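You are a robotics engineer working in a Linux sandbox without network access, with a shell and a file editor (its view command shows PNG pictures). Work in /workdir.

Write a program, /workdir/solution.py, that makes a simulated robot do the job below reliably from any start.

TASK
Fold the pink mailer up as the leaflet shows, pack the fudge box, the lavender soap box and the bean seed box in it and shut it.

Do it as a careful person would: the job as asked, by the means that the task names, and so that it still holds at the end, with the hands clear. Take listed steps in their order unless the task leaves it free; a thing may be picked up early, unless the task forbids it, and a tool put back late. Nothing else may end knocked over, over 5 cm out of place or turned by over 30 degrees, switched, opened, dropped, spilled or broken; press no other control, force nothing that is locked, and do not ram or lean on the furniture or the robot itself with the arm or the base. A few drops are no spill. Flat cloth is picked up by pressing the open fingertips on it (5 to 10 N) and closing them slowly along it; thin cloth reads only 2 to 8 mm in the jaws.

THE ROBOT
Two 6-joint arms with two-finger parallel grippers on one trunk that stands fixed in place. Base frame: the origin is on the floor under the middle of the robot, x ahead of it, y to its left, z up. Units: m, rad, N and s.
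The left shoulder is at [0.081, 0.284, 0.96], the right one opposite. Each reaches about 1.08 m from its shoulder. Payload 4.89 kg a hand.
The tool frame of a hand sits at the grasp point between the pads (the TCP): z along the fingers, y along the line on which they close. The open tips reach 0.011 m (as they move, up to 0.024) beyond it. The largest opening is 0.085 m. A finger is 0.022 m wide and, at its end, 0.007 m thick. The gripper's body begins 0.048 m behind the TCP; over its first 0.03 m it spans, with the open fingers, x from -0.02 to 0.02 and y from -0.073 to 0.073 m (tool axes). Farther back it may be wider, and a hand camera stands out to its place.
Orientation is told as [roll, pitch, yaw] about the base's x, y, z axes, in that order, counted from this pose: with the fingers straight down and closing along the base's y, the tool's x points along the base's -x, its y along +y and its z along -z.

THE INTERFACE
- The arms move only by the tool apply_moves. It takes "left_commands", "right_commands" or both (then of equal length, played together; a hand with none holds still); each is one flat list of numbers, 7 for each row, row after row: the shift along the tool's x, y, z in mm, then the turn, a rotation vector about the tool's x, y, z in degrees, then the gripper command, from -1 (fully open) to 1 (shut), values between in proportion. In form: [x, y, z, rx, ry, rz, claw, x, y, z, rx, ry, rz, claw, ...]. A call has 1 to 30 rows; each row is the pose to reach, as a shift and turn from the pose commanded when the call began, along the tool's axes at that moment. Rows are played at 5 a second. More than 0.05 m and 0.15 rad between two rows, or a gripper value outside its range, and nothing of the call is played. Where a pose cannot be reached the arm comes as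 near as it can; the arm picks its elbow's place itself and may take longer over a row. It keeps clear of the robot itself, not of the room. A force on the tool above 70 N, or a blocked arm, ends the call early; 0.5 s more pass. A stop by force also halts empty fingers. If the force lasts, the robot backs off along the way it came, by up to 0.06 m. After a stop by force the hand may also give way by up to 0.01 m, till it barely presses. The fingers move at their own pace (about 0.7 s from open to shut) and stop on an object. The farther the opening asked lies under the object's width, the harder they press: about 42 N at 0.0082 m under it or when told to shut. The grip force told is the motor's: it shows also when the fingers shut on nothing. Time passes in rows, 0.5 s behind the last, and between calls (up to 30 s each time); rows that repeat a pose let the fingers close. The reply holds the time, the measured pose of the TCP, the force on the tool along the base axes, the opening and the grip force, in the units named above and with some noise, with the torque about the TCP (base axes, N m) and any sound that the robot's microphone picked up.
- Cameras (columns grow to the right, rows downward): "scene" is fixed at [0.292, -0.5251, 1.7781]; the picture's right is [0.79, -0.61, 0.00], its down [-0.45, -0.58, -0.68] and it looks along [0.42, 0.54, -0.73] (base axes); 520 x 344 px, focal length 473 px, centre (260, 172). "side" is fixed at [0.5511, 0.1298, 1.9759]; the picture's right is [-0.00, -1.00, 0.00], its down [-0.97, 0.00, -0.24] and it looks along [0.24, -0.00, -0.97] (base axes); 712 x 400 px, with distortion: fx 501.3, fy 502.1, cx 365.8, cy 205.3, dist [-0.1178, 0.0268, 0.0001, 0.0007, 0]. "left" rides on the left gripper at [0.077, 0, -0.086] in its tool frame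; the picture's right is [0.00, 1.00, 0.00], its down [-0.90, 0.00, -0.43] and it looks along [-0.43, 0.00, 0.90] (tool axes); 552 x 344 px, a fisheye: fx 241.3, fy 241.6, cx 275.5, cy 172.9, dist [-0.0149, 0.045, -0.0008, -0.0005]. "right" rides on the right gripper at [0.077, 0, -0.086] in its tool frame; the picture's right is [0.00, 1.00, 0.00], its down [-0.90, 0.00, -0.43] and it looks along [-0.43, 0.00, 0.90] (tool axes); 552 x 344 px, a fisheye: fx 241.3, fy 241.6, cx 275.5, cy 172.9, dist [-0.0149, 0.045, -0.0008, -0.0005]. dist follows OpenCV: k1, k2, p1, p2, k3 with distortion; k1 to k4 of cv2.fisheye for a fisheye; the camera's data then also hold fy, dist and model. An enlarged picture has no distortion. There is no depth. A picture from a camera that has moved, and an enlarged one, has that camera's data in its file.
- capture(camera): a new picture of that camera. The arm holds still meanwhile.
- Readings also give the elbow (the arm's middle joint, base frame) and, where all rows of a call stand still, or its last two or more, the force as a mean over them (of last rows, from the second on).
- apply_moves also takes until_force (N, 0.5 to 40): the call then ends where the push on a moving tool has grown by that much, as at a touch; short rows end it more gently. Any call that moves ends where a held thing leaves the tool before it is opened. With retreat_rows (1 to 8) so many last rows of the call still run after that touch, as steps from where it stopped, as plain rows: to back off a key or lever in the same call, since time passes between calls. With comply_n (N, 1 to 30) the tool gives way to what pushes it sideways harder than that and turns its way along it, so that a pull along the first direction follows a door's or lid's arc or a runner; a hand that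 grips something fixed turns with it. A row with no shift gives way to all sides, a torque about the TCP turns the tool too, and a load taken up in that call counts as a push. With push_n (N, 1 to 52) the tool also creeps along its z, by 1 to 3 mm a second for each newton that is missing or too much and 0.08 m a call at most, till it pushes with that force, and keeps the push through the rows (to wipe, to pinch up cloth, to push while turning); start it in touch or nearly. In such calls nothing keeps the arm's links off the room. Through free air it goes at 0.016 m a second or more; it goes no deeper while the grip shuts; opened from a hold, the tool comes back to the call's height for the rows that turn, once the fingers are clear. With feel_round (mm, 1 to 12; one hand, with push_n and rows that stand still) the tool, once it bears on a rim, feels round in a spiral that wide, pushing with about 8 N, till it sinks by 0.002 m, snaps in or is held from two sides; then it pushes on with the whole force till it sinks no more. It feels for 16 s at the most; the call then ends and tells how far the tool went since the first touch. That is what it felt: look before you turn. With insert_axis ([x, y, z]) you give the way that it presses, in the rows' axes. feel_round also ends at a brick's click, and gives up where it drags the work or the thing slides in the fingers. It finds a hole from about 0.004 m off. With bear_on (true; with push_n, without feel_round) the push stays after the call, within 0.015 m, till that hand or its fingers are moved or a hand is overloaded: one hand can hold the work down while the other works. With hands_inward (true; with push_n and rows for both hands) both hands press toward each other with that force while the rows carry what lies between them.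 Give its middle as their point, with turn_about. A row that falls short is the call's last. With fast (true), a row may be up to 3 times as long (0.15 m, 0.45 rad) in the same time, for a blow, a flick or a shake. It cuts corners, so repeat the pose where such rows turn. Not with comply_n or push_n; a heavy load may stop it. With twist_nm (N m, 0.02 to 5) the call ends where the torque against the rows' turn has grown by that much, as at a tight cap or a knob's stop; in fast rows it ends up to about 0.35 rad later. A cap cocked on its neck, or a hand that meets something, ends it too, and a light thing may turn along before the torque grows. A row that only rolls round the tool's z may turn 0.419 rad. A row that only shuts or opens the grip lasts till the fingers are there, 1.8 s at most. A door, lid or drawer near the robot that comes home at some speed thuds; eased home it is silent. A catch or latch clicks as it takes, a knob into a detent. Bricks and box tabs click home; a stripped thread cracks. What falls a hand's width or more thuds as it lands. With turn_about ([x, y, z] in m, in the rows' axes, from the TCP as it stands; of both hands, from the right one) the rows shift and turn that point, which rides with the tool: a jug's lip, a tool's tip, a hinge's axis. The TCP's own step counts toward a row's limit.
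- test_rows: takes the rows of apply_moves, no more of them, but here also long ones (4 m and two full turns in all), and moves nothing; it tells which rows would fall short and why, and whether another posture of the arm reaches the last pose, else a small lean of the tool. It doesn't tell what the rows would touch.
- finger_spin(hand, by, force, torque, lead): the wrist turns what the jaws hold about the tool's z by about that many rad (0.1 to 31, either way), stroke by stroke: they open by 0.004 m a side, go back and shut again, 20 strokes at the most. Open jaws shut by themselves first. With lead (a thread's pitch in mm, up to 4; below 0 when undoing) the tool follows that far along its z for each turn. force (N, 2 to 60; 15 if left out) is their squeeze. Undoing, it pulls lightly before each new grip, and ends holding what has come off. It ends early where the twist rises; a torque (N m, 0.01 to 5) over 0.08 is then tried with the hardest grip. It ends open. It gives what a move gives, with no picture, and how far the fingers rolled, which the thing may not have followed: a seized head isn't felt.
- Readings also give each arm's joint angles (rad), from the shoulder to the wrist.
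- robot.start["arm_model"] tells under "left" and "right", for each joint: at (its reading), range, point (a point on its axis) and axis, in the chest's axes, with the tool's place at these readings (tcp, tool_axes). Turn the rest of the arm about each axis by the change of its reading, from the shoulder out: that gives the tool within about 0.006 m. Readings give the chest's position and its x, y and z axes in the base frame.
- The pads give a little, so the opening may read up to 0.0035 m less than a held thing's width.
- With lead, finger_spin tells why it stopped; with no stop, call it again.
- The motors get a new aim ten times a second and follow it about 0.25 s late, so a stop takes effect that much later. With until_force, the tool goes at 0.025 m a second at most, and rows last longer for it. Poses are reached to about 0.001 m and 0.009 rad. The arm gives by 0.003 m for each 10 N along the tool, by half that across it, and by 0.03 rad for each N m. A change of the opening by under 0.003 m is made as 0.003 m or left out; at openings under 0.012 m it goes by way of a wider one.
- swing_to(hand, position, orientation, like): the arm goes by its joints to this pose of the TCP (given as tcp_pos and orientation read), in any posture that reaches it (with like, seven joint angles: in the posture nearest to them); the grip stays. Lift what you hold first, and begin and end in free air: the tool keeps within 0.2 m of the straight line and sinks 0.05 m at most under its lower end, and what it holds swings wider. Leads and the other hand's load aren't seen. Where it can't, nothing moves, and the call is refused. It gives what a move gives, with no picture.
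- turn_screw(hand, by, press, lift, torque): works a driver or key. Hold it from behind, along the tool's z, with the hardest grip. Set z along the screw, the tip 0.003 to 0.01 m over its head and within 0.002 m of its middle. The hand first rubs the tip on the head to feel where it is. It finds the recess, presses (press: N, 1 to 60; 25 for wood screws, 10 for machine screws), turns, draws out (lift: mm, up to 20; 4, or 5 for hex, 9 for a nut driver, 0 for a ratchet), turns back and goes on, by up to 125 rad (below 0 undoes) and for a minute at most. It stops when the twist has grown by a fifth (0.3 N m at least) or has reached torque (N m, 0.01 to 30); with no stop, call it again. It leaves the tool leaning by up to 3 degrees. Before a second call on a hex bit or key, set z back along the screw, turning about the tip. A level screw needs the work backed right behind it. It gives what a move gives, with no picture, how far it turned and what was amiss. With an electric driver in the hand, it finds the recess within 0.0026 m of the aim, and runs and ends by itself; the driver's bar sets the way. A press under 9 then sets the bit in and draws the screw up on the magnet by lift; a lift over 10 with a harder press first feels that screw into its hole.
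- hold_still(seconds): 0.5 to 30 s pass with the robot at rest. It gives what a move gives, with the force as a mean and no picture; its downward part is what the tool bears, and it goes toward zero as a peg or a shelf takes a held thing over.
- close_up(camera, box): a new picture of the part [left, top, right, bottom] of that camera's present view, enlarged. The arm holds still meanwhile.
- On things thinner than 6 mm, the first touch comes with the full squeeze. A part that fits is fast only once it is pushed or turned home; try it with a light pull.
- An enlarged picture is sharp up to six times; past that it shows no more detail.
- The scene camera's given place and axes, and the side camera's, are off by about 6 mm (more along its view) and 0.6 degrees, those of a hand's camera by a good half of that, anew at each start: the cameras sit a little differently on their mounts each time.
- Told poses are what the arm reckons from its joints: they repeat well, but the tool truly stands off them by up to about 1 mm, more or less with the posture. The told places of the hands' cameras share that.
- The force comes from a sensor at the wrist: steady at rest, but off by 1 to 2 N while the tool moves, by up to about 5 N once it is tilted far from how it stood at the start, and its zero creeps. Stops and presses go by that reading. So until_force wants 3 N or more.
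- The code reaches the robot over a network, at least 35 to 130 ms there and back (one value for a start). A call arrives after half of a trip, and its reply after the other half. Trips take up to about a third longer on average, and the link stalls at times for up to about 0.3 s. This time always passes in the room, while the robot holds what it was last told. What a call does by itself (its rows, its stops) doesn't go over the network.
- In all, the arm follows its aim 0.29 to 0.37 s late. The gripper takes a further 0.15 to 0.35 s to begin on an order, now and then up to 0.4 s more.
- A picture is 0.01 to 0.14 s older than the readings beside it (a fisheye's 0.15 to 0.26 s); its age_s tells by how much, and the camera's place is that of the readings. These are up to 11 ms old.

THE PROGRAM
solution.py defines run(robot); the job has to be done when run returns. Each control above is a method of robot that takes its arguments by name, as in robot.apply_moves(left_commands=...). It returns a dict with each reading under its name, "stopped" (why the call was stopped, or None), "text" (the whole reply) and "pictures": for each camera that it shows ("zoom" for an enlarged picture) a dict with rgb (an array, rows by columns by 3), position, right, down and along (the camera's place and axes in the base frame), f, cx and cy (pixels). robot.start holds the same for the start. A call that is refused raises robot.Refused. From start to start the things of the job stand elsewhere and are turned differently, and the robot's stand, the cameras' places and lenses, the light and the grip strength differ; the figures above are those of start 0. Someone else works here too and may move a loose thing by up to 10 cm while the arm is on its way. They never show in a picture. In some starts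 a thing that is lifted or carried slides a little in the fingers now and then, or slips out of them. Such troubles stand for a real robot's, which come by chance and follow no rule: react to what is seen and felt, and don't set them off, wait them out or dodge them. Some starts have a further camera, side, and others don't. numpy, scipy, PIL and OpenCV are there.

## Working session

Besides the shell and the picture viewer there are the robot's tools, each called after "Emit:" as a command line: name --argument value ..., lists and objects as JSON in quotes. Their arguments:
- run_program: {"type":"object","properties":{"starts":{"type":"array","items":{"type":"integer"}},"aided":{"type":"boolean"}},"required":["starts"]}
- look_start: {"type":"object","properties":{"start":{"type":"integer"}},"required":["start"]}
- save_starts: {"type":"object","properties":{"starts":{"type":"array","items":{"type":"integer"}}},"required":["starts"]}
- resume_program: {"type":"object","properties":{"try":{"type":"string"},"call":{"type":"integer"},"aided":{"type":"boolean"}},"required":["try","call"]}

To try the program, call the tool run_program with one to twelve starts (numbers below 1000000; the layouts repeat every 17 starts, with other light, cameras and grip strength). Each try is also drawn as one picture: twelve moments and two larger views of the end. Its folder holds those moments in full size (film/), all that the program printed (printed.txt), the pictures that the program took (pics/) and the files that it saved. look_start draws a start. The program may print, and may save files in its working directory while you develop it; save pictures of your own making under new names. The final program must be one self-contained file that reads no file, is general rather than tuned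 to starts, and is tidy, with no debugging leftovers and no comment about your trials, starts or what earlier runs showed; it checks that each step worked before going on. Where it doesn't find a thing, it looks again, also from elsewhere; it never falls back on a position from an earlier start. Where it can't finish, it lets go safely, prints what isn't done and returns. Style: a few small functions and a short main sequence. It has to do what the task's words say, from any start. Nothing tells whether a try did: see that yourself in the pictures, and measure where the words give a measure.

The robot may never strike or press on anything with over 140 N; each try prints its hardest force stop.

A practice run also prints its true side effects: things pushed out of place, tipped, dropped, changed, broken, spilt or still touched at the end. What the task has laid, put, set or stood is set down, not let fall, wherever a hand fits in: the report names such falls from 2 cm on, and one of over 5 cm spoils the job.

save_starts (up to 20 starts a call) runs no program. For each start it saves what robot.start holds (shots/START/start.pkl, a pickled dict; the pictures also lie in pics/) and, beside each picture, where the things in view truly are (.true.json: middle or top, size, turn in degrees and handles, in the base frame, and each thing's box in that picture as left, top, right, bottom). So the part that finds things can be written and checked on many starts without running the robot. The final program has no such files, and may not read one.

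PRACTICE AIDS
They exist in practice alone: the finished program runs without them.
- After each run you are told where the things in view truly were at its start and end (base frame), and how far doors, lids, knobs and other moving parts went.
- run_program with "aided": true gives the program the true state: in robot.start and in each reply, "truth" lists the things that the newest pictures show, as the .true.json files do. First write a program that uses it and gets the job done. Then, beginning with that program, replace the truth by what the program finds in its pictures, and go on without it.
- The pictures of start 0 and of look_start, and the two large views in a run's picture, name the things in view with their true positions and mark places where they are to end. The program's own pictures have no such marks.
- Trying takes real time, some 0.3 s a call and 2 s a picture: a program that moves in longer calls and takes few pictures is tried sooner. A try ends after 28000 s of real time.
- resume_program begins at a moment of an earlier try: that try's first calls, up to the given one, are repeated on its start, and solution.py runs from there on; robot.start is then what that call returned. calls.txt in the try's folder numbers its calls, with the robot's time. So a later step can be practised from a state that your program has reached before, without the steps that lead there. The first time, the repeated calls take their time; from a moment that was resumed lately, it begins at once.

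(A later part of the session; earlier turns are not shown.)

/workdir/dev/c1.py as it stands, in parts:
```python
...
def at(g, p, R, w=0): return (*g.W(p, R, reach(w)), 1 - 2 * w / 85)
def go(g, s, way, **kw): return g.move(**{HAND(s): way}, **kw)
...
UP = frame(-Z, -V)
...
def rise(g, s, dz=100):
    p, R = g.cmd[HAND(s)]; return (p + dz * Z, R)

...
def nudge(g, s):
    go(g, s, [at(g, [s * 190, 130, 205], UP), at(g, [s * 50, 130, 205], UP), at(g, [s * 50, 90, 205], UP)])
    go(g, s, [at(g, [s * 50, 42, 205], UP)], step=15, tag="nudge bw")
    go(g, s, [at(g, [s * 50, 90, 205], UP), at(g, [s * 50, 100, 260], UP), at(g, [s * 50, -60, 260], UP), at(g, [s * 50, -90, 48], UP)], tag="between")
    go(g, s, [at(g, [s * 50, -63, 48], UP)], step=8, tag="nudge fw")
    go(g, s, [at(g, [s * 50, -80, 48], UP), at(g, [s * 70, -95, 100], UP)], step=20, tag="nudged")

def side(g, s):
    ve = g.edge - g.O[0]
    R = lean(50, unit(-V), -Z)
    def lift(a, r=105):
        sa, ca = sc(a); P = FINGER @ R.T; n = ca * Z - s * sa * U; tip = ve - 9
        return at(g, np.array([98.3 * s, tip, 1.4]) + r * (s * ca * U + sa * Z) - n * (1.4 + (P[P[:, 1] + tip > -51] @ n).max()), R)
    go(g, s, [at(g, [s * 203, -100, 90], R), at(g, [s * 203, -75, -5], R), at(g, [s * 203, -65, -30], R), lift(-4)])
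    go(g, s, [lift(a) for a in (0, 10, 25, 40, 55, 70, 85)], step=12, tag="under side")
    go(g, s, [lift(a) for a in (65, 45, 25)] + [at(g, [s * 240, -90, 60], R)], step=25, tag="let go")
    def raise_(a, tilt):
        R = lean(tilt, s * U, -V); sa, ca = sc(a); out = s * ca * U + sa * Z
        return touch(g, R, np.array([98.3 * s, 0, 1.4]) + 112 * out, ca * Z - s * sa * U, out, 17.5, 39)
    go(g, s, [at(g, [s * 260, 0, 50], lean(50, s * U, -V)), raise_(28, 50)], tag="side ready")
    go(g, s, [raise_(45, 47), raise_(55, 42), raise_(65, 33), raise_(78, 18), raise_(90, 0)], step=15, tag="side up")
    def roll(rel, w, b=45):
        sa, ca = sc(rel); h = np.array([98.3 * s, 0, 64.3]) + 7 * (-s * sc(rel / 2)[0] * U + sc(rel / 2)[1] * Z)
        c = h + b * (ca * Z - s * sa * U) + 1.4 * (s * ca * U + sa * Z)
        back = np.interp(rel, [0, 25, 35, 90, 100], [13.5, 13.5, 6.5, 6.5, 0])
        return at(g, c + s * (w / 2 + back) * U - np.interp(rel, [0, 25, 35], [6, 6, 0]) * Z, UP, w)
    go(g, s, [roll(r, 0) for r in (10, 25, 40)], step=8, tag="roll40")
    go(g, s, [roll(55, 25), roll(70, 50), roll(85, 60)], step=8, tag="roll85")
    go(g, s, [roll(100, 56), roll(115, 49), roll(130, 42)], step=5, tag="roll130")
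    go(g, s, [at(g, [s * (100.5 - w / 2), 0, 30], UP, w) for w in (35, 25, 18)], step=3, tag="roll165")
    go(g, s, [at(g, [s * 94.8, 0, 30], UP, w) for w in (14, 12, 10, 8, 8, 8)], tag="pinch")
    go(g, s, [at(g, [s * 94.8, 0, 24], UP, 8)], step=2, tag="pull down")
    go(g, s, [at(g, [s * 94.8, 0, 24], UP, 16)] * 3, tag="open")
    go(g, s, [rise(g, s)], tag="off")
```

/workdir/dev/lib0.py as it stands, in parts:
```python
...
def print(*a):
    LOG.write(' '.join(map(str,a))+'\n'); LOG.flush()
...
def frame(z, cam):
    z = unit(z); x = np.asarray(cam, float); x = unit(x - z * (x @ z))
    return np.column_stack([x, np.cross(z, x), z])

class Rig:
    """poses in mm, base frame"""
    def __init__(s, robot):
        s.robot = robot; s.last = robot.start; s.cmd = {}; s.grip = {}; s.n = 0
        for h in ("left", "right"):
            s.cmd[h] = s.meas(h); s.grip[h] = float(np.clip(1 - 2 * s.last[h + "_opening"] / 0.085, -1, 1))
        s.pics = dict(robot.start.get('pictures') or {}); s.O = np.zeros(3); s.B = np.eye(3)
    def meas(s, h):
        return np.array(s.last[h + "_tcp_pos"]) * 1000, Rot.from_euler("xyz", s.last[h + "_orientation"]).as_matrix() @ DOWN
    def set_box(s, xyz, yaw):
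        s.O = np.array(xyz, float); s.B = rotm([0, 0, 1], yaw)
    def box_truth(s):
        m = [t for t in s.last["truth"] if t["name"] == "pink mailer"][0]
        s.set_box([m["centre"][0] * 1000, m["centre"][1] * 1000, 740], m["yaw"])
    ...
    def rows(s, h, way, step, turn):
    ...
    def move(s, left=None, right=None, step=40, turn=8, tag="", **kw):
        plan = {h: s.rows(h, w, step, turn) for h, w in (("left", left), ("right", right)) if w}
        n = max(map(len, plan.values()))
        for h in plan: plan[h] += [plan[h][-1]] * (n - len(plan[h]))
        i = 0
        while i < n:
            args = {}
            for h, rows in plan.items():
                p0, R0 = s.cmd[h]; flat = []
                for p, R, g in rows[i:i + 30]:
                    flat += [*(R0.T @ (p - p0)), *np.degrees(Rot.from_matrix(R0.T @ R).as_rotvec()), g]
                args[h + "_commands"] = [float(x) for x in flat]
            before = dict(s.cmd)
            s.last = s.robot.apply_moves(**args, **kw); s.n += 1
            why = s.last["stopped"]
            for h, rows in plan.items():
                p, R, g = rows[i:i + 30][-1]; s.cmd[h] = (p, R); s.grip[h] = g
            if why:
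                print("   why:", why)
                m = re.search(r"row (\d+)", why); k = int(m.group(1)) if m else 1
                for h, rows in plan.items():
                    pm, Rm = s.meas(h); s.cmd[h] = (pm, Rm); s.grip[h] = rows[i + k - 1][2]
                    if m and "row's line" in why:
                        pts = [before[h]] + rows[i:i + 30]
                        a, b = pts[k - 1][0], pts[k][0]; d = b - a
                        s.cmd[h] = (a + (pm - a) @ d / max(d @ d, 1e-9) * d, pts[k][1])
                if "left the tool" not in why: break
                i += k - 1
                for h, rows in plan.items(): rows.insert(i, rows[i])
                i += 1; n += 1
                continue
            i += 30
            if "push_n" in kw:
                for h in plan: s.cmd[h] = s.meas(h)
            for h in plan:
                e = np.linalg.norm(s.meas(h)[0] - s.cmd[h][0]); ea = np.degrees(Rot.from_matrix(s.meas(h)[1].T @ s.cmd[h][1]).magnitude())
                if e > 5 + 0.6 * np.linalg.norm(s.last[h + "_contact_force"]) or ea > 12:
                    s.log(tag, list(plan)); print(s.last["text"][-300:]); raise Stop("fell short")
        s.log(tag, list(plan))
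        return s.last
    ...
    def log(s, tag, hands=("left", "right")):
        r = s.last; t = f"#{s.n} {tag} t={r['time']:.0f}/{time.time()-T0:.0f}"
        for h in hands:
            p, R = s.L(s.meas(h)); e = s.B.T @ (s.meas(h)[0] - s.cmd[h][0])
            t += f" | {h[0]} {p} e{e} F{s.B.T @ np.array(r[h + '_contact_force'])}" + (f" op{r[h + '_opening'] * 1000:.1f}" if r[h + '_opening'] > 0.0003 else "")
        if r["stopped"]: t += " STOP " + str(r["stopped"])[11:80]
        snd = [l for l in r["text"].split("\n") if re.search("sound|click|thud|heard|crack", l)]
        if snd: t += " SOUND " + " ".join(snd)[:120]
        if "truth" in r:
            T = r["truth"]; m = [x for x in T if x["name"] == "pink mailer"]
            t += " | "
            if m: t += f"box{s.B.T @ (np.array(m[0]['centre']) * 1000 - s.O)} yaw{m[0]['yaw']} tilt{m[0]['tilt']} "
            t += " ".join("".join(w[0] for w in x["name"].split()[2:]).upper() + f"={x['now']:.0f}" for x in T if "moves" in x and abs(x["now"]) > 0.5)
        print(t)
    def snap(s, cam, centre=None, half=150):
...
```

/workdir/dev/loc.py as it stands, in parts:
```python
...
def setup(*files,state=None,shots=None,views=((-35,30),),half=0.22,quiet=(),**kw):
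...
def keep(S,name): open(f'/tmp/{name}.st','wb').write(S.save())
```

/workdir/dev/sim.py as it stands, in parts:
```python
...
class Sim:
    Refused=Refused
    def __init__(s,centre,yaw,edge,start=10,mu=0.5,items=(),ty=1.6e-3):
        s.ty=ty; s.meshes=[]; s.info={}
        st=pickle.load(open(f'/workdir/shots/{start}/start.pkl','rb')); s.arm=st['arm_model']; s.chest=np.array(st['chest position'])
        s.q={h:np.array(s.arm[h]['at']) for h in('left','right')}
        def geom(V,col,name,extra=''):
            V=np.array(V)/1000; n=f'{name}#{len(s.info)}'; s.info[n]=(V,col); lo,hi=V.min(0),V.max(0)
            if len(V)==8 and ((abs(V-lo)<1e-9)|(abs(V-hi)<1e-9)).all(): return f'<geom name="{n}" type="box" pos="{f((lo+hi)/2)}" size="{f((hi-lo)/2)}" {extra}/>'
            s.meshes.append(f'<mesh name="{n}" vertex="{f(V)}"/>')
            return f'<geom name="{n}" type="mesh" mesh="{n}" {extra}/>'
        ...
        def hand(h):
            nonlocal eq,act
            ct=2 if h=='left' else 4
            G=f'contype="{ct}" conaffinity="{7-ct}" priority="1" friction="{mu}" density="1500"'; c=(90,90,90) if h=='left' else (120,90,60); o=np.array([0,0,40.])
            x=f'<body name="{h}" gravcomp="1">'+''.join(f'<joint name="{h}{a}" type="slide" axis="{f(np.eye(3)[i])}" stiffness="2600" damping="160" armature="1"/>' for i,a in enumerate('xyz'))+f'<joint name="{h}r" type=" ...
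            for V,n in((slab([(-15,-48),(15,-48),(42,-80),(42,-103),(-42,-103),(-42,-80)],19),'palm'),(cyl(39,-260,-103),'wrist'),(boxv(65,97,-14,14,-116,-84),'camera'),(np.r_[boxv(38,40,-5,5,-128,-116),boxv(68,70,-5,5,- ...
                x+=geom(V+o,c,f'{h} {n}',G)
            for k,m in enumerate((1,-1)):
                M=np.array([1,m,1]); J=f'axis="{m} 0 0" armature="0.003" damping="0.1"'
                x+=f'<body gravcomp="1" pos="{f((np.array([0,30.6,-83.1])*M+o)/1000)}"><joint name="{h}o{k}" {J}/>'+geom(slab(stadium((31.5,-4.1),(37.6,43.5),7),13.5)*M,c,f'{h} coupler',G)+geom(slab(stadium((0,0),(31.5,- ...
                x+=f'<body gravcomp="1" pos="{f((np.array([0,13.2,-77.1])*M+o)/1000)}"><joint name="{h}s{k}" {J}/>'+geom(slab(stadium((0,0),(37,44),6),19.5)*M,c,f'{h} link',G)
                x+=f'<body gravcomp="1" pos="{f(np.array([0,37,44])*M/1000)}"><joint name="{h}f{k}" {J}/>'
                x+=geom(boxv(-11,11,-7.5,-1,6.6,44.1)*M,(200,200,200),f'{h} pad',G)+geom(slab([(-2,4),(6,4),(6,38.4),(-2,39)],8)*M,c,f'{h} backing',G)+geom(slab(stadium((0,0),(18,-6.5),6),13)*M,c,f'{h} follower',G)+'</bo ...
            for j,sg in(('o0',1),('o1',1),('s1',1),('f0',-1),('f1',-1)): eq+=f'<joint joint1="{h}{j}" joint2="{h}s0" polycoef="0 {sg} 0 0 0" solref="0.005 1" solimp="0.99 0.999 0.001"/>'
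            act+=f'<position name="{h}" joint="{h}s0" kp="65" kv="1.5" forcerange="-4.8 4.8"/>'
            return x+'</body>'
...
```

```bash
cd /workdir; dev/last 260 | sed -E 's/ L(BE|FE|WT)=-?[0-9]+//g'
```

```text
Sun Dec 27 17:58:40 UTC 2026
runs/022_start10
#2 nudge bw t=144/311 | r [50.4 43.6 205. ] F[1. 7. -0.5] | box[-0. -1. 2.] yaw-91.0 TF=17 BW=86 LLW=-2 FW=82 L=10
#3 between t=148/319 | r [50.6 -90.5 48.2] F[-0.3 0.3 0.2] | box[-0. -1. 1.] yaw-90.0 FW=82 RFE=87 BW=86 LLW=-2 RBE=83
#4 nudge fw t=149/323 | r [50.4 -64.4 47.9] F[1.4 -3.6 0.9] | box[0. 0. 1.] yaw-90.0 FW=92 RFE=87 RBE=83 BW=86 LLW=-2
#5 nudged t=151/327 | r [70.2 -95.4 100.1] F[-0.2 -0.5 -0.9] | box[0. 1. 1.] yaw-90.0 RFE=87 BW=86 FW=86 LLW=-2 L=1 RBE=83
#7 under side t=158/347 | r [124.6 -40. 104.9] F[1.7 -2.1 -1.4] | box[0. 1. 1.] yaw-90.0 RIW=4 RWT=5 RFE=88 ROW=80 BW=84 FW=86
#8 let go t=161/354 | r [240.1 -90.1 60.2] F[0.3 -1.9 -1. ] | box[0. 1. 1.] yaw-90.0 BW=84 FW=86 LLW=-2 RIW=1 RWT=1 L=1
#9 side ready t=164/361 | r [206.6 -0.1 38.2] F[-0.4 -0.6 0.2] | box[0. 1. 1.] yaw-90.0 RIW=1 RWT=1 ROW=36 BW=84 FW=86 LLW=-1
#10 side up t=168/372 | r [113.2 -0.6 112.9] F[0.9 0.2 -0.3] | box[0. 1. 1.] yaw-90.0 RIW=4 RWT=5 ROW=85 RFE=89 RBE=89
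#11 roll40 t=171/378 | r [75.4 -1. 105.9] F[2.1 0.4 -0.3] | box[0. 2. 1.] yaw-90.0 RIW=13 RWT=24 ROW=90 RFE=90 RBE=90
#12 roll85 t=173/384 | r [85.5 -0.7 69.6] F[-0.5 0.3 2. ] op59.9 | box[0. 2. 1.] yaw-90.0 RWT=72 RIW=11 ROW=88 RFE=89 RBE=89
 why: stopped in row 9 (right hand): the held thing left the tool; the commanded pose is now the measured one
#14 roll130 t=177/393 | r [78. 0.5 38.4] F[1. -1.5 3. ] op42.5 | box[0. 2. 1.] yaw-90.0 RWT=89 RIW=38 ROW=90 RFE=90 RBE=91 FW=86
#15 roll165 t=179/400 | r [89.7 -0.1 30.4] F[-3.9 0.2 0.1] op19.6 | box[-1. 2. 1.] yaw-90.0 RWT=91 RIW=72 ROW=89 RFE=89 RBE=89
#16 pinch t=181/407 | r [93.6 0.3 31.2] F[-2.6 -1.2 4.3] op17.0 | box[2. 2. 1.] yaw-90.0 RWT=83 RIW=85 ROW=89 RFE=89 RBE=89
#17 pull down t=183/411 | r [93.6 0.4 31.2] e[-0.9 0.4 6.7] F[-1.3 -4.2 14.5] op16.6 | box[2. 2. 1.] yaw-90.0 RWT=82 RIW=86 ROW=89 RFE=89 RBE=89
#18 open t=186/419 | r [93.5 0.6 32. ] e[-1.3 0.6 7.5] F[-0.5 -0.2 -1. ] op16.3 | box[2. 2. 2.] yaw-90.0 RWT=79 RIW=89 ROW=89 RFE=89 RBE=89

right_finger_force: 1.8
right_joint angles: [0.375, 0.623, 0.0, 1.696, 2.318, 1.573, 0.374]
right_elbow: [0.2881, -0.3221, 1.305]
right joints allow a turn about the tool's z of: [2.618, -3.316]
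chest position: [0.0, -0.0, 0.96]
chest axes: [[1.0, 0.0, 0.0001], [0.0, 1.0, 0.0], [-0.0001, 0.0, 1.0]]
STOPPED fell shortls: cannot access 'runs/022_start10/pics': No such file or directory
```

```bash
cd /workdir/dev; python3 - <<'E'
s=open('c1.py').read()
a=s.index("    go(g, s, [at(g, [s * (100.5 - w / 2), 0, 30]")
s=s[:a]+'''
def lock(g, s, z=9, rise_=3):
    go(g, s, [at(g, [s * (100.5 - w / 2), 0, h], UP, w) for w, h in ((38, 28), (35, 18), (31, z))], step=4, tag="low")
    go(g, s, [at(g, [s * (100 - w / 2), 0, z + rise_ * np.interp(w, [10, 22], [1, 0])], UP, w) for w in (26, 22, 18, 14, 10)], tag="close")
    go(g, s, [at(g, [s * 94.8, 0, z + rise_], UP, w) for w in (6, 6, 6)], tag="pinch")
    go(g, s, [at(g, [s * 94.8, 0, z + rise_], UP, 18)] * 2, tag="open")
    go(g, s, [rise(g, s)], tag="off")
'''
open('c1.py','w').write(s)
s=open('sim.py').read()
s=s.replace("ty=1.6e-3):","ty=1.6e-3,pad=None):").replace('priority="1" friction="{mu}"','priority="1" friction="{pad or mu}"')
open('sim.py','w').write(s)
E
cat > /tmp/t2.py <<'E'
import sys; sys.path.insert(0,'/workdir/dev')
from loc import *
ns,S,g=setup('c1.py',state='pre_side',shots='x'); globals().update(ns)
import builtins; L=Rig.log; Rig.log=lambda *a,**k:None
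side(g,1); keep(S,'rolled')
for pad,z,r in ((0.5,30,0),(0.7,30,0),(0.5,9,0),(0.7,9,0),(1.0,9,0),(0.7,9,4),(1.0,9,4)):
    ns,S,g=setup('c1.py',state='rolled',shots='x',pad=pad); globals().update(ns); print('--',pad,z,r)
    L=Rig.log; Rig.log=lambda g,tag,h=None:(L(g,tag,['right']) if tag in('pinch','off') else None)
    lock(g,1,z,r)
E
python3 /tmp/t2.py 2>&1 | sed -E 's/(base|LouterW)~Lpad:[0-9]+//g; s/R(front|back) ear~R(out|inn)erW:[0-9]+//g; s/ +/ /g' | cut -c1-230
```

```text
-- 0.5 30 0
pinch t=138 rF[0.4 0.1 0.2] box[-0. -0. 1.4] y-89.5 t0 FW=86 BW=87 RFE=89 RBE=89 ROW=90 RWT=100 RIW=80 | Rfront ear~Rwall top:4 Rback ear~Rwall top:5 RouterW~Rpad:40 RinnerW~Rpad:40 base~RinnerW:25
off t=140 rF[0. 0. 0.] box[-0. -0. 1.4] y-89.5 t0 FW=86 BW=87 RFE=89 RBE=89 ROW=89 RWT=96 RIW=83 | base~RinnerW:2 
-- 0.7 30 0
pinch t=138 rF[ 3.1 -0. 1.1] box[-0. 0. 1.4] y-89.5 t0 FW=86 BW=87 RFE=89 RBE=89 ROW=90 RWT=100 RIW=81 | Rfront ear~Rwall top:4 Rback ear~Rwall top:4 RouterW~Rpad:43 RinnerW~Rpad:60 base~RinnerW:60
off t=140 rF[0. 0. 0.] box[0. 0. 1.4] y-89.5 t0 FW=86 BW=87 RFE=89 RBE=89 ROW=89 RWT=86 RIW=91 | base~RinnerW:9 
-- 0.5 9 0
pinch t=138 rF[ 3.6 -0. 2. ] box[-0. -0. 1.4] y-89.5 t0 FW=86 BW=87 RFE=89 RBE=89 ROW=89 RWT=84 RIW=96 | Rfront ear~Rwall top:3 Rback ear~Rwall top:3 RouterW~Rpad:19 RinnerW~Rpad:18 Rlink~RouterW:4 base~RinnerW:22 
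off t=140 rF[0. 0. 0.] box[-0. -0. 1.4] y-89.5 t0 FW=86 BW=87 RFE=89 RBE=89 ROW=89 RWT=84 RIW=96 | base~RinnerW:10 
-- 0.7 9 0
pinch t=138 rF[-2. -0. 2.8] box[-0. 0. 1.4] y-89.5 t0 FW=86 BW=87 RFE=89 RBE=89 ROW=89 RWT=84 RIW=96 | Rfront ear~Rwall top:4 Rback ear~Rwall top:4 RouterW~Rpad:20 RinnerW~Rpad:19 Rlink~RouterW:4 base~RinnerW:25 
off t=140 rF[0. 0. 0.] box[-0. -0. 1.4] y-89.5 t0 FW=86 BW=87 RFE=89 RBE=89 ROW=89 RWT=84 RIW=96 | base~RinnerW:10 
-- 1.0 9 0
pinch t=138 rF[ 3.6 -0. 2.5] box[-0. 0. 1.4] y-89.5 t0 FW=86 BW=87 RFE=89 RBE=89 ROW=89 RWT=94 RIW=86 | Rfront ear~Rwall top:4 Rback ear~Rwall top:4 RouterW~Rpad:20 RinnerW~Rpad:19 Rlink~RouterW:4 base~RinnerW:24
off t=140 rF[0. 0. 0.] box[-0. 0. 1.4] y-89.5 t0 FW=86 BW=87 RFE=89 RBE=89 ROW=89 RWT=95 RIW=84 | RinnerW~Rpad:2 base~RinnerW:2
-- 0.7 9 4
pinch t=138 rF[ 0.8 -0.1 -3.7] box[-0. -0. 1.7] y-89.5 t0 FW=86 BW=87 RFE=89 RBE=89 ROW=89 RWT=84 RIW=96 | Rfront ear~Rwall top:4 Rback ear~Rwall top:4 RouterW~Rpad:19 RinnerW~Rpad:18 Rlink~RouterW:4 base~RinnerW:22 
off t=140 rF[0. 0. 0.] box[-0. -0. 1.4] y-89.5 t0 FW=86 BW=87 RFE=89 RBE=89 ROW=89 RWT=84 RIW=96 | base~RinnerW:10 
-- 1.0 9 4
pinch t=138 rF[ 1.1 -0.1 -3.5] box[-0. -0. 1.6] y-89.5 t0 FW=86 BW=87 RFE=89 RBE=89 ROW=89 RWT=84 RIW=96 | Rfront ear~Rwall top:4 Rback ear~Rwall top:4 RouterW~Rpad:19 RinnerW~Rpad:18 Rlink~RouterW:4 base~RinnerW:22 
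off t=140 rF[0. 0. 0.] box[-0. -0. 1.4] y-89.5 t0 FW=86 BW=87 RFE=89 RBE=89 ROW=89 RWT=84 RIW=96 | base~RinnerW:10 
```

```bash
cd /workdir/dev; sed -i "s/(f\" op{r\[h + '_opening'\] \* 1000:.1f}\"/(f\" op{r[h + '_opening'] * 1000:.1f}\" + (f\" ff{r[h + '_finger_force']:.0f}\" if r[h + '_finger_force'] > 2 else '')/" lib0.py; sed -i 's/if e > 5 + 0.6/if e > 9 + 0.6/' lib0.py; cat > e16.py <<'E'
def main(robot):
    g = Rig(robot); g.set_box([602, 31, 740], -90); g.box_truth(); g.edge = 570
    nudge(g,1)
    side(g,1); lock(g,1); g.snap("scene",[60,0,50],130)
    go(g,1,[at(g,[95,0,80],UP)]); go(g,1,[at(g,[95,0,60],UP)],step=4,tag="top"); go(g,1,[at(g,[95,0,100],UP)],tag="top off")
    go(g,1,[at(g,[120,0,110],frame(-Z,-U))],tag="look"); g.snap("right")
E
./mk lib0.py c1.py e16.py
```

```text
(no output)
```

Emit:
resume_program --try "021_start10" --call 43 --aided true

```text
start 10: the program ran to its end; ended at 193 s after 25 calls; force stops 0; side effects: gift mailer is still touched; gift mailer left side is still touched; picture: runs/023_start10/film.png
truly, at the start (base frame, m): pink mailer middle [0.731, 0.028, 0.741], turned -87.0 degrees; fudge box middle [0.695, 0.374, 0.749], turned 166.0 degrees; pink mailer inside top [0.735, 0.028, 0.743], turned -87.0 degrees; lavender soap box middle [0.653, -0.233, 0.749], turned 126.0 degrees; bean seed box middle [0.785, -0.421, 0.749], turned -78.0 degrees; pink mailer left inner wall middle [0.721, 0.227, 0.741], turned to 0.0 degrees (shut 90.0, open 0.0); pink mailer left front ear middle [0.641, 0.142, 0.741], turned to -0.0 degrees (shut 90.0, open 0.0); pink mailer left wall top middle [0.722, 0.192, 0.741], turned to 0.0 degrees (shut 90.0, open 0.0); pink mailer left outer wall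 middle [0.724, 0.158, 0.741], turned to -0.0 degrees (shut 90.0, open 0.0); pink mailer left back ear middle [0.809, 0.151, 0.741], turned to 0.0 degrees (shut 90.0, open 0.0); pink mailer front wall middle [0.646, 0.023, 0.741], turned to 0.0 degrees (shut 90.0, open 0.0); pink mailer right inner wall middle [0.742, -0.171, 0.741], turned to 0.0 degrees (shut 90.0, open 0.0); pink mailer right front ear middle [0.654, -0.095, 0.741], turned to -0.0 degrees (shut 90.0, open 0.0); pink mailer right wall top middle [0.74, -0.137, 0.741], turned to 0.0 degrees (shut 90.0, open 0.0); pink mailer right outer wall middle [0.738, -0.102, 0.741], turned to -0.0 degrees (shut 90.0, open 0.0); pink mailer back wall middle [0.817, 0.032, 0.741], turned to -0.0 degrees (shut 90.0, open 0.0)
truly, at the end (base frame, m): pink mailer middle [0.603, 0.031, 0.741], turned -90.0 degrees; fudge box middle [0.695, 0.374, 0.749], turned 166.0 degrees; pink mailer inside top [0.607, 0.031, 0.743], turned -90.0 degrees; lavender soap box middle [0.648, -0.236, 0.749], turned 137.0 degrees; bean seed box middle [0.785, -0.421, 0.749], turned -78.0 degrees; pink mailer left outer wall middle [0.602, 0.161, 0.741], turned to -0.0 degrees (shut 90.0, open 0.0); pink mailer left back ear middle [0.664, 0.149, 0.771], turned to -10.2 degrees (shut 90.0, open 0.0); pink mailer left wall top middle [0.602, 0.196, 0.741], turned to 0.9 degrees (shut 90.0, open 0.0); pink mailer left front ear middle [0.542, 0.149, 0.771], turned to -9.4 degrees (shut 90.0, open 0.0); pink mailer right lid wing middle [0.668, -0.079, 0.857], turned to 0.0 degrees (shut 90.0, open 0.0); pink mailer right wall top middle [0.603, -0.064, 0.806], turned to 69.4 degrees (shut 90.0, open 0.0); pink mailer left inner wall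 middle [0.602, 0.23, 0.742], turned to -0.0 degrees (shut 90.0, open 0.0); pink mailer right inner wall middle [0.603, -0.061, 0.776], turned to 109.2 degrees (shut 90.0, open 0.0); pink mailer right outer wall middle [0.603, -0.068, 0.773], turned to 89.8 degrees (shut 90.0, open 0.0); pink mailer right front ear middle [0.571, -0.064, 0.773], turned to 89.5 degrees (shut 90.0, open 0.0); pink mailer right back ear middle [0.636, -0.064, 0.774], turned to 89.5 degrees (shut 90.0, open 0.0)
truly, parts that move: pink mailer left inner wall turns from 90 (shut) to 0 (open) degrees: 0 at the start, 0 to 0 on the way, -0 at the end; pink mailer left front ear turns from 90 (shut) to 0 (open) degrees: -0 at the start, -9.4 to -0 on the way, -9.4 at the end; pink mailer left wall top turns from 90 (shut) to 0 (open) degrees: 0 at the start, 0 to 0.9 on the way, 0.9 at the end; pink mailer left outer wall turns from 90 (shut) to 0 (open) degrees: -0 at the start, -0.1 to 0.2 on the way, -0 at the end; pink mailer left back ear turns from 90 (shut) to 0 (open) degrees: 0 at the start, -10.3 to 0 on the way, -10.2 at the end; pink mailer front wall turns from 90 (shut) to 0 (open) degrees: 0 at the start, 0 to 92.5 on the way, 85.8 at the end; pink mailer right inner wall turns from 90 (shut) to 0 (open) degrees: 0 at the start, 0 to 109.6 on the way, 109.2 at the end; pink mailer right front ear turns from 90 (shut) to 0 (open) degrees: -0 at the start, -0 to 90.9 on the way, 89.5 at the end
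```

```bash
cd /workdir; dev/last 260 | sed -E 's/ L(BE|FE|WT|LW)=-?[0-9]+//g' | tail -n +13
```

```text
#13 roll130 t=175/92 | r [78.3 -0.3 38.5] F[1.3 0.3 4.4] op42.2 | box[0. 2. 1.] yaw-90.0 RWT=88 RIW=38 ROW=90 RFE=91 RBE=92 FW=86
#14 low t=178/100 | r [85.2 -0.3 8. ] F[-0.8 -0.3 1.4] op31.1 | box[0. 2. 1.] yaw-90.0 RIW=68 ROW=89 RFE=89 RWT=92 RBE=89 FW=86
#15 close t=180/105 | r [94.3 -0.6 10.2] e[-0.7 -0.7 -2.3] F[-2.6 0.3 -3.4] op10.7 ff4 | box[0. 2. 2.] yaw-90.0 ROW=90 RIW=109 RFE=90 RWT=69 RBE=90
#16 pinch t=182/110 | r [95.1 -0.4 10.4] e[0.3 -0.5 -2. ] F[-1.8 0.8 -3.7] op9.2 ff18 | box[0. 2. 2.] yaw-90.0 ROW=90 RIW=110 RFE=90 RWT=70 RBE=90
#17 open t=183/113 | r [95. -0.8 11.6] F[-0.1 0.1 -0.5] op18.5 | box[0. 2. 1.] yaw-90.0 ROW=90 RIW=109 RFE=90 RWT=69 RBE=90
#18 off t=185/117 | r [95.7 -0.7 111.7] F[-0.1 -0.3 -0.4] op18.5 | box[0. 2. 1.] yaw-90.0 RWT=69 RIW=109 ROW=90 RFE=90 RBE=90
#21 top t=189/125 | r [94.9 -1. 67.6] e[-0.1 -1. 7.4] F[1.4 -7.3 19.8] | box[0. 2. 1.] yaw-90.0 RWT=70 RIW=109 ROW=90 RFE=90 RBE=90
#22 top off t=190/127 | r [95.6 -0.7 99.3] F[0.1 -0.2 -0.1] | box[0. 2. 1.] yaw-90.0 RWT=69 RIW=109 ROW=90 RFE=90 RBE=90
#23 look t=193/133 | r [120.2 -0.6 109.6] F[-0.5 -0.5 -0.5] | box[0. 2. 1.] yaw-90.0 RWT=69 RIW=109 ROW=90 RFE=90 RBE=90
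085_scene.png 086_zoom.png 091_right.png 
```

```bash
cd /workdir; dev/mont - 2 1.2 086 091; tail -14 runs/023_start10/calls.txt | tr '\n' ';'
```

```text
(413, 1324, 3)
55 172.6 s apply_moves;56 175.1 s apply_moves;57 178.4 s apply_moves;58 180.2 s apply_moves;59 182.0 s apply_moves;60 183.4 s apply_moves;61 184.9 s apply_moves;62 185.0 s capture;63 185.1 s close_up;64 186.8 s apply_moves;65 188.6 s apply_moves;66 189.6 s apply_moves;67 192.7 s apply_moves;68 192.8 s capture;
```

View /workdir/my/m.png

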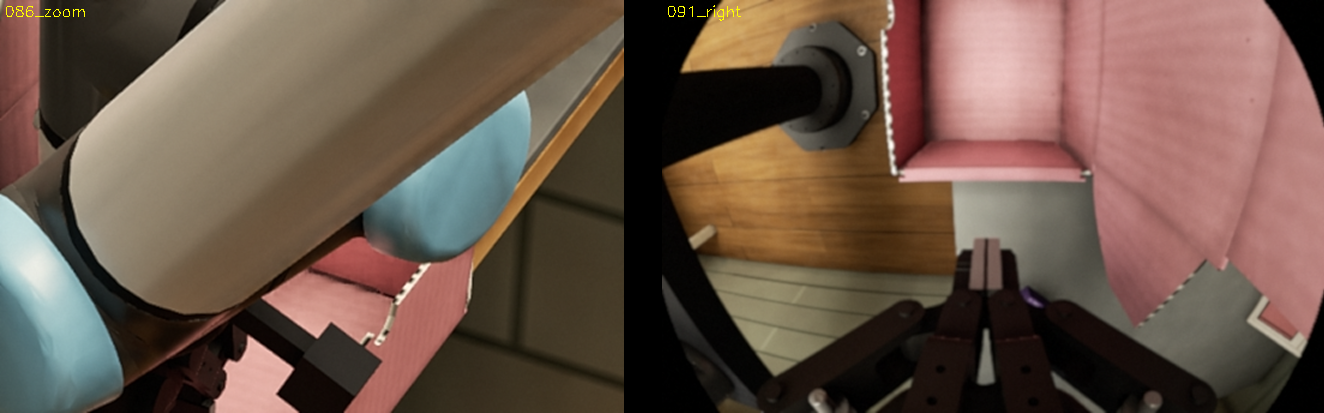

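```bash
cd /workdir/dev; cat > e16.py <<'E'
def main(robot):
    g = Rig(robot); g.set_box([603, 31, 740], -90); g.edge = 570; g.grip["right"]=1-12/85
    print(robot.start["text"][-250:])
    for z in (9,7,5):
        go(g,1,[at(g,[94.8,0,z],UP,6)],step=1,tag=f"down {z}")
    print(g.last["text"][-250:])
    go(g,1,[at(g,[94.8,0,5],UP,18)]*2,tag="open")
    go(g,1,[rise(g,1)],tag="off")
    go(g,1,[at(g,[95,0,80],UP)]); go(g,1,[at(g,[95,0,58],UP)],step=4,tag="top"); go(g,1,[at(g,[95,0,100],UP)],tag="top off")
    go(g,1,[at(g,[110,0,90],frame(-Z,-U))],tag="look"); g.snap("right"); robot.close_up(camera="right",box=[200,90,350,180])
E
./mk lib0.py c1.py e16.py
```

```text
(no output)
```

Emit:
resume_program --try "023_start10" --call 59 --aided true

```text
start 10: the program ran to its end; ended at 198 s after 11 calls; force stops 0; side effects: gift mailer is still touched; gift mailer left side is still touched; picture: runs/024_start10/film.png
truly, at the start (base frame, m): pink mailer middle [0.731, 0.028, 0.741], turned -87.0 degrees; fudge box middle [0.695, 0.374, 0.749], turned 166.0 degrees; pink mailer inside top [0.735, 0.028, 0.743], turned -87.0 degrees; lavender soap box middle [0.653, -0.233, 0.749], turned 126.0 degrees; bean seed box middle [0.785, -0.421, 0.749], turned -78.0 degrees; pink mailer left inner wall middle [0.721, 0.227, 0.741], turned to 0.0 degrees (shut 90.0, open 0.0); pink mailer left front ear middle [0.641, 0.142, 0.741], turned to -0.0 degrees (shut 90.0, open 0.0); pink mailer left wall top middle [0.722, 0.192, 0.741], turned to 0.0 degrees (shut 90.0, open 0.0); pink mailer left outer wall middle [0.724, 0.158, 0.741], turned to -0.0 degrees (shut 90.0, open 0.0); pink mailer left back ear middle [0.809, 0.151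, 0.741], turned to 0.0 degrees (shut 90.0, open 0.0); pink mailer front wall middle [0.646, 0.023, 0.741], turned to 0.0 degrees (shut 90.0, open 0.0); pink mailer right inner wall middle [0.742, -0.171, 0.741], turned to 0.0 degrees (shut 90.0, open 0.0); pink mailer right front ear middle [0.654, -0.095, 0.741], turned to -0.0 degrees (shut 90.0, open 0.0); pink mailer right wall top middle [0.74, -0.137, 0.741], turned to 0.0 degrees (shut 90.0, open 0.0); pink mailer right outer wall middle [0.738, -0.102, 0.741], turned to -0.0 degrees (shut 90.0, open 0.0); pink mailer back wall middle [0.817, 0.032, 0.741], turned to -0.0 degrees (shut 90.0, open 0.0)
truly, at the end (base frame, m): pink mailer middle [0.604, 0.031, 0.741], turned -90.0 degrees; fudge box middle [0.695, 0.374, 0.749], turned 166.0 degrees; pink mailer inside top [0.608, 0.031, 0.743], turned -90.0 degrees; lavender soap box middle [0.648, -0.236, 0.749], turned 137.0 degrees; bean seed box middle [0.785, -0.421, 0.749], turned -78.0 degrees; pink mailer left outer wall middle [0.603, 0.161, 0.741], turned to -0.0 degrees (shut 90.0, open 0.0); pink mailer right wall top middle [0.604, -0.064, 0.806], turned to 69.4 degrees (shut 90.0, open 0.0); pink mailer left back ear middle [0.664, 0.15, 0.771], turned to -10.2 degrees (shut 90.0, open 0.0); pink mailer right lid wing middle [0.669, -0.079, 0.857], turned to 0.0 degrees (shut 90.0, open 0.0); pink mailer left wall top middle [0.602, 0.196, 0.741], turned to 0.9 degrees (shut 90.0, open 0.0); pink mailer left front ear middle [0.543, 0.149, 0.771], turned to -9.3 degrees (shut 90.0, open 0.0); pink mailer right inner wall middle [0.604, -0.061, 0.776], turned to 109.2 degrees (shut 90.0, open 0.0); pink mailer right outer wall middle [0.605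, -0.068, 0.773], turned to 89.8 degrees (shut 90.0, open 0.0); pink mailer right front ear middle [0.572, -0.065, 0.773], turned to 89.5 degrees (shut 90.0, open 0.0); pink mailer right back ear middle [0.638, -0.064, 0.774], turned to 89.5 degrees (shut 90.0, open 0.0); pink mailer left inner wall middle [0.602, 0.23, 0.742], turned to -0.0 degrees (shut 90.0, open 0.0)
truly, parts that move: pink mailer left inner wall turns from 90 (shut) to 0 (open) degrees: 0 at the start, 0 to 0 on the way, -0 at the end; pink mailer left front ear turns from 90 (shut) to 0 (open) degrees: -0 at the start, -9.4 to -0 on the way, -9.3 at the end; pink mailer left wall top turns from 90 (shut) to 0 (open) degrees: 0 at the start, 0 to 0.9 on the way, 0.9 at the end; pink mailer left outer wall turns from 90 (shut) to 0 (open) degrees: -0 at the start, -0.1 to 0.2 on the way, -0 at the end; pink mailer left back ear turns from 90 (shut) to 0 (open) degrees: 0 at the start, -10.3 to 0 on the way, -10.2 at the end; pink mailer front wall turns from 90 (shut) to 0 (open) degrees: 0 at the start, 0 to 92.5 on the way, 85.8 at the end; pink mailer right inner wall turns from 90 (shut) to 0 (open) degrees: 0 at the start, 0 to 109.6 on the way, 109.2 at the end; pink mailer right front ear turns from 90 (shut) to 0 (open) degrees: -0 at the start, -0 to 90.9 on the way, 89.5 at the end
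```

```bash
cd /workdir; dev/last 260 | sed -E 's/ L(BE|FE|WT|LW)=-?[0-9]+//g' | grep -vE "^(right|chest|left)"
```

```text
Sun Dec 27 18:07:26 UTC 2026
runs/024_start10
0, 1.712, 2.372, 1.573, 0.374]
#1 down 9 t=183/113 | r [95.1 -0.9 9.6] F[0.2 -4.2 -1.7] op9.2 ff17 | box[0. 1. 1.] yaw-90.0 ROW=90 RIW=109 RFE=90 RWT=71 RBE=90
#2 down 7 t=185/115 | r [95.1 -0.7 9.6] e[0.3 -0.8 2.2] F[1.4 -3.3 1.2] op9.2 ff18 | box[0. 1. 1.] yaw-90.0 ROW=90 RIW=109 RFE=90 RWT=71 RBE=90
#3 down 5 t=186/118 | r [95.1 -0.7 9.6] e[0.3 -0.8 4.2] F[1.8 -4.6 5.5] op9.2 ff17 | box[0. 1. 1.] yaw-90.0 ROW=90 RIW=109 RFE=90 RWT=71 RBE=90
1.707, 2.37, 1.573, 0.368]
#4 open t=188/122 | r [95.1 -0.8 9.6] e[0.3 -0.9 4.2] F[0.5 -0.8 -0.1] op18.5 | box[0. 1. 1.] yaw-89.0 ROW=90 RIW=109 RFE=90 RWT=69 RBE=90
#5 off t=189/126 | r [94.7 0.2 106.9] F[-0.2 -0.1 -0.6] op18.5 | box[0. 1. 1.] yaw-90.0 RWT=69 RIW=109 ROW=90 RFE=90 RBE=90
#7 top t=193/134 | r [94.6 0. 67.6] e[-0.3 0. 9.4] F[2.3 -4.6 18.7] | box[0. 1. 1.] yaw-90.0 RWT=69 RIW=109 ROW=90 RFE=90 RBE=90
#8 top off t=194/136 | r [94.4 0.2 101.2] F[-0.3 -0.3 -1. ] | box[0. 1. 1.] yaw-90.0 RWT=69 RIW=109 ROW=90 RFE=90 RBE=90
#9 look t=198/143 | r [110. 0.5 91.4] F[-0.9 -0.3 -0.3] | box[0. 1. 1.] yaw-90.0 RWT=69 RIW=109 ROW=90 RFE=90 RBE=90
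094_right.png 095_zoom.png 
```

View /workdir/runs/024_start10/pics/095_zoom.png

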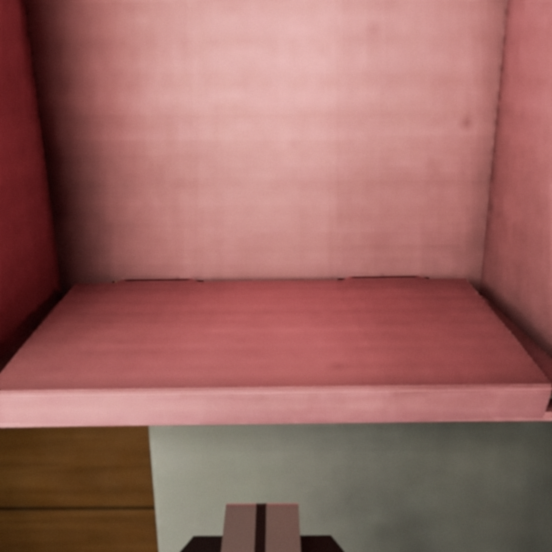

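```bash
cd /workdir/dev; python3 - <<'E'
s=open('lib0.py').read()
s=s.replace('''        plan = {h: s.rows(h, w, step, turn)''','''        for h in s.cmd:
            if np.linalg.norm(s.last[h + "_contact_force"]) < 2.5 and np.linalg.norm(s.meas(h)[0] - s.cmd[h][0]) > 1.8: s.cmd[h] = (s.meas(h)[0], s.cmd[h][1])
        plan = {h: s.rows(h, w, step, turn)''')
s=s.replace('''            why = s.last["stopped"]
''','''            why = s.last["stopped"]
            extra = [l for l in s.last["text"].split("\\n") if not re.match(r"time|chest|(left|right)[_ ](tcp|ori|cont|torq|open|fing|joint|elbow)", l) and l.strip()]
            if extra: print("   text:", extra)
''').replace('''                print("   why:", why)\n''','')
s=s.replace('''f"={x['now']:.0f}" for x in T''','''f"={x['now']:.{s.dec}f}" for x in T''').replace('    """poses in mm, base frame"""','    dec = 0')
open('lib0.py','w').write(s)
E
cat > e16.py <<'E'
def main(robot):
    g = Rig(robot); g.set_box([603, 31, 740], -90); g.edge = 570; g.grip["right"]=1-12/85; g.dec=1
    go(g,1,[at(g,[94.8,0,10],UP,18)]*2,tag="open")
    go(g,1,[rise(g,1)],tag="off")
    go(g,1,[at(g,[95,0,75],UP)])
    for z in (56,50,45): go(g,1,[at(g,[95,0,z],UP)],step=4,tag=f"top {z}")
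    go(g,1,[at(g,[95,0,90],UP)],tag="top off")
    go(g,1,[at(g,[95,0,90],UP,22),at(g,[95,0,25],UP,22)],tag="around")
    go(g,1,[at(g,[95,0,25],UP,7)]*3,tag="pinch")
    for z in (20,15,10): go(g,1,[at(g,[95,0,z],UP,7)],step=2,tag=f"down {z}")
    go(g,1,[at(g,[95,0,12],UP,20)]*2,tag="open")
    go(g,1,[rise(g,1)],tag="off")
E
./mk lib0.py c1.py e16.py
```

```text
(no output)
```

Emit:
resume_program --try "023_start10" --call 59 --aided true

```text
start 10: the program ran to its end; ended at 203 s after 14 calls; force stops 0; side effects: gift mailer is still touched; gift mailer left side is still touched; picture: runs/025_start10/film.png
truly, at the start (base frame, m): pink mailer middle [0.731, 0.028, 0.741], turned -87.0 degrees; fudge box middle [0.695, 0.374, 0.749], turned 166.0 degrees; pink mailer inside top [0.735, 0.028, 0.743], turned -87.0 degrees; lavender soap box middle [0.653, -0.233, 0.749], turned 126.0 degrees; bean seed box middle [0.785, -0.421, 0.749], turned -78.0 degrees; pink mailer left inner wall middle [0.721, 0.227, 0.741], turned to 0.0 degrees (shut 90.0, open 0.0); pink mailer left front ear middle [0.641, 0.142, 0.741], turned to -0.0 degrees (shut 90.0, open 0.0); pink mailer left wall top middle [0.722, 0.192, 0.741], turned to 0.0 degrees (shut 90.0, open 0.0); pink mailer left outer wall middle [0.724, 0.158, 0.741], turned to -0.0 degrees (shut 90.0, open 0.0); pink mailer left back ear middle [0.809, 0.151, 0.741], turned to 0.0 degrees (shut 90.0, open 0.0); pink mailer front wall middle [0.646, 0.023, 0.741], turned to 0.0 degrees (shut 90.0, open 0.0); pink mailer right inner wall middle [0.742, -0.171, 0.741], turned to 0.0 degrees (shut 90.0, open 0.0); pink mailer right front ear middle [0.654, -0.095, 0.741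], turned to -0.0 degrees (shut 90.0, open 0.0); pink mailer right wall top middle [0.74, -0.137, 0.741], turned to 0.0 degrees (shut 90.0, open 0.0); pink mailer right outer wall middle [0.738, -0.102, 0.741], turned to -0.0 degrees (shut 90.0, open 0.0); pink mailer back wall middle [0.817, 0.032, 0.741], turned to -0.0 degrees (shut 90.0, open 0.0)
truly, at the end (base frame, m): pink mailer middle [0.603, 0.031, 0.741], turned -90.0 degrees; fudge box middle [0.695, 0.374, 0.749], turned 166.0 degrees; pink mailer inside top [0.607, 0.031, 0.743], turned -90.0 degrees; lavender soap box middle [0.648, -0.236, 0.749], turned 137.0 degrees; bean seed box middle [0.785, -0.421, 0.749], turned -78.0 degrees; pink mailer left outer wall middle [0.603, 0.161, 0.741], turned to -0.0 degrees (shut 90.0, open 0.0); pink mailer left back ear middle [0.662, 0.149, 0.771], turned to -10.2 degrees (shut 90.0, open 0.0); pink mailer right lid wing middle [0.662, -0.079, 0.857], turned to 0.0 degrees (shut 90.0, open 0.0); pink mailer left front ear middle [0.543, 0.149, 0.771], turned to -9.3 degrees (shut 90.0, open 0.0); pink mailer left wall top middle [0.602, 0.196, 0.741], turned to 0.9 degrees (shut 90.0, open 0.0); pink mailer right wall top middle [0.604, -0.064, 0.805], turned to 80.6 degrees (shut 90.0, open 0.0); pink mailer left inner wall middle [0.602, 0.23, 0.742], turned to -0.0 degrees (shut 90.0, open 0.0); pink mailer right inner wall middle [0.604, -0.061, 0.775], turned to 98.6 degrees (shut 90.0, open 0.0); pink mailer right outer wall middle [0.604, -0.068, 0.773], turned to 89.6 degrees (shut 90.0, open 0.0); pink mailer right back ear middle [0.635, -0.064, 0.773], turned to 89.5 degrees (shut 90.0, open 0.0); pink mailer lid middle [0.661, 0.031, 0.857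], turned to 0.9 degrees (shut 90.0, open 0.0)
truly, parts that move: pink mailer left inner wall turns from 90 (shut) to 0 (open) degrees: 0 at the start, 0 to 0 on the way, -0 at the end; pink mailer left front ear turns from 90 (shut) to 0 (open) degrees: -0 at the start, -9.4 to -0 on the way, -9.3 at the end; pink mailer left wall top turns from 90 (shut) to 0 (open) degrees: 0 at the start, 0 to 0.9 on the way, 0.9 at the end; pink mailer left outer wall turns from 90 (shut) to 0 (open) degrees: -0 at the start, -0.1 to 0.2 on the way, -0 at the end; pink mailer left back ear turns from 90 (shut) to 0 (open) degrees: 0 at the start, -10.2 to 0 on the way, -10.2 at the end; pink mailer front wall turns from 90 (shut) to 0 (open) degrees: 0 at the start, 0 to 0 on the way, 0 at the end; pink mailer right inner wall turns from 90 (shut) to 0 (open) degrees: 0 at the start, 0 to 109.6 on the way, 98.6 at the end; pink mailer right front ear turns from 90 (shut) to 0 (open) degrees: -0 at the start, -0 to 89.7 on the way, 89.5 at the end
```

```bash
cd /workdir; dev/last 290 | sed -E 's/ (L(BE|FE|WT|LW)|RFE|RBE)=-?[0-9.]+//g' | grep -vE "^(right|chest|left)"
```

```text
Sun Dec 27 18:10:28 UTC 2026
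runs/025_start10
#1 open t=183/7 | r [94.5 -0.2 11.3] F[0.1 -0.2 0.1] op18.5 | box[0. 0. 1.] yaw-90.0 RIW=109.3 ROW=89.8 RWT=69.4
#2 off t=185/11 | r [94.8 -0.2 110.9] F[-0. -0.9 -0.6] op18.5 | box[0. 0. 1.] yaw-90.0 RWT=69.4 RIW=109.3 ROW=89.8
#4 top 56 t=188/19 | r [94.3 -0.1 67.7] e[-0.5 -0.1 11.5] F[1.5 -6.9 23.8] | box[0. 0. 1.] yaw-90.0 RWT=69.5 RIW=109.1 ROW=89.8
#5 top 50 t=189/22 | r [94.3 -0. 67.5] e[-0.5 0. 17.3] F[2.8 -10. 37. ] | box[0. 0. 1.] yaw-90.0 RWT=69.6 RIW=109.0 ROW=89.9
#6 top 45 t=190/25 | r [94.1 0.1 67.4] e[-0.7 0.1 22.2] F[4.1 -12.5 48.1] | box[0. 0. 1.] yaw-90.0 RWT=69.5 RIW=109.1 ROW=90.0
#7 top off t=192/29 | r [94.9 0.2 91.4] F[-0.2 -0.6 -0.8] | box[0. 0. 1.] yaw-90.0 RWT=69.4 RIW=109.1 ROW=89.8
#8 around t=194/32 | r [94.6 -0.6 26.9] F[-0.7 0. -0.1] op21.8 | box[0. 0. 1.] yaw-90.0 RIW=109.1 RWT=69.4 ROW=89.8
 text: ['left_mean force: [-3.29, 1.29, 28.73]', 'right_mean force: [-1.27, -1.68, -0.08]']
#9 pinch t=196/37 | r [95. -0.2 27.1] F[1.5 -1.3 -0.4] op9.2 ff20 | box[0. 0. 1.] yaw-90.0 RWT=70.9 RIW=109.2 ROW=90.0
#10 down 20 t=198/41 | r [94.9 -0.1 27.1] e[-0.1 0. 6.6] F[2.6 -4.2 10.6] op9.2 ff21 | box[0. 0. 1.] yaw-90.0 RWT=70.9 RIW=109.2 ROW=90.1
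#11 down 15 t=199/45 | r [95.1 0. 27. ] e[0.1 0.1 11.5] F[2.8 -4.3 21.1] op9.2 ff21 | box[0. 0. 1.] yaw-90.0 RWT=71.2 RIW=108.9 ROW=90.0
 text: ['heard: click, click']
#12 down 10 t=200/50 | r [94.8 0.1 25.8] e[-0.2 0.1 15.3] F[3.8 -8.1 30. ] op9.6 ff21 SOUND heard: click, click | box[0. 0. 1.] yaw-90.0 RIW=99.3 RWT=81.0 ROW=90.2
#13 open t=202/54 | r [94.9 -0.4 14. ] F[-0.1 -0.5 -0.1] op19.6 | box[0. 0. 1.] yaw-90.0 RIW=98.6 ROW=89.6 RWT=80.6
#14 off t=203/57 | r [94.1 0.1 114.3] e[-0.8 0.1 2. ] F[-0.3 -0.3 -1.2] op19.6 | box[0. 0. 1.] yaw-90.0 RWT=80.6 RIW=98.6 ROW=89.6ls: cannot access 'runs/025_start10/pics': No such file or directory
```

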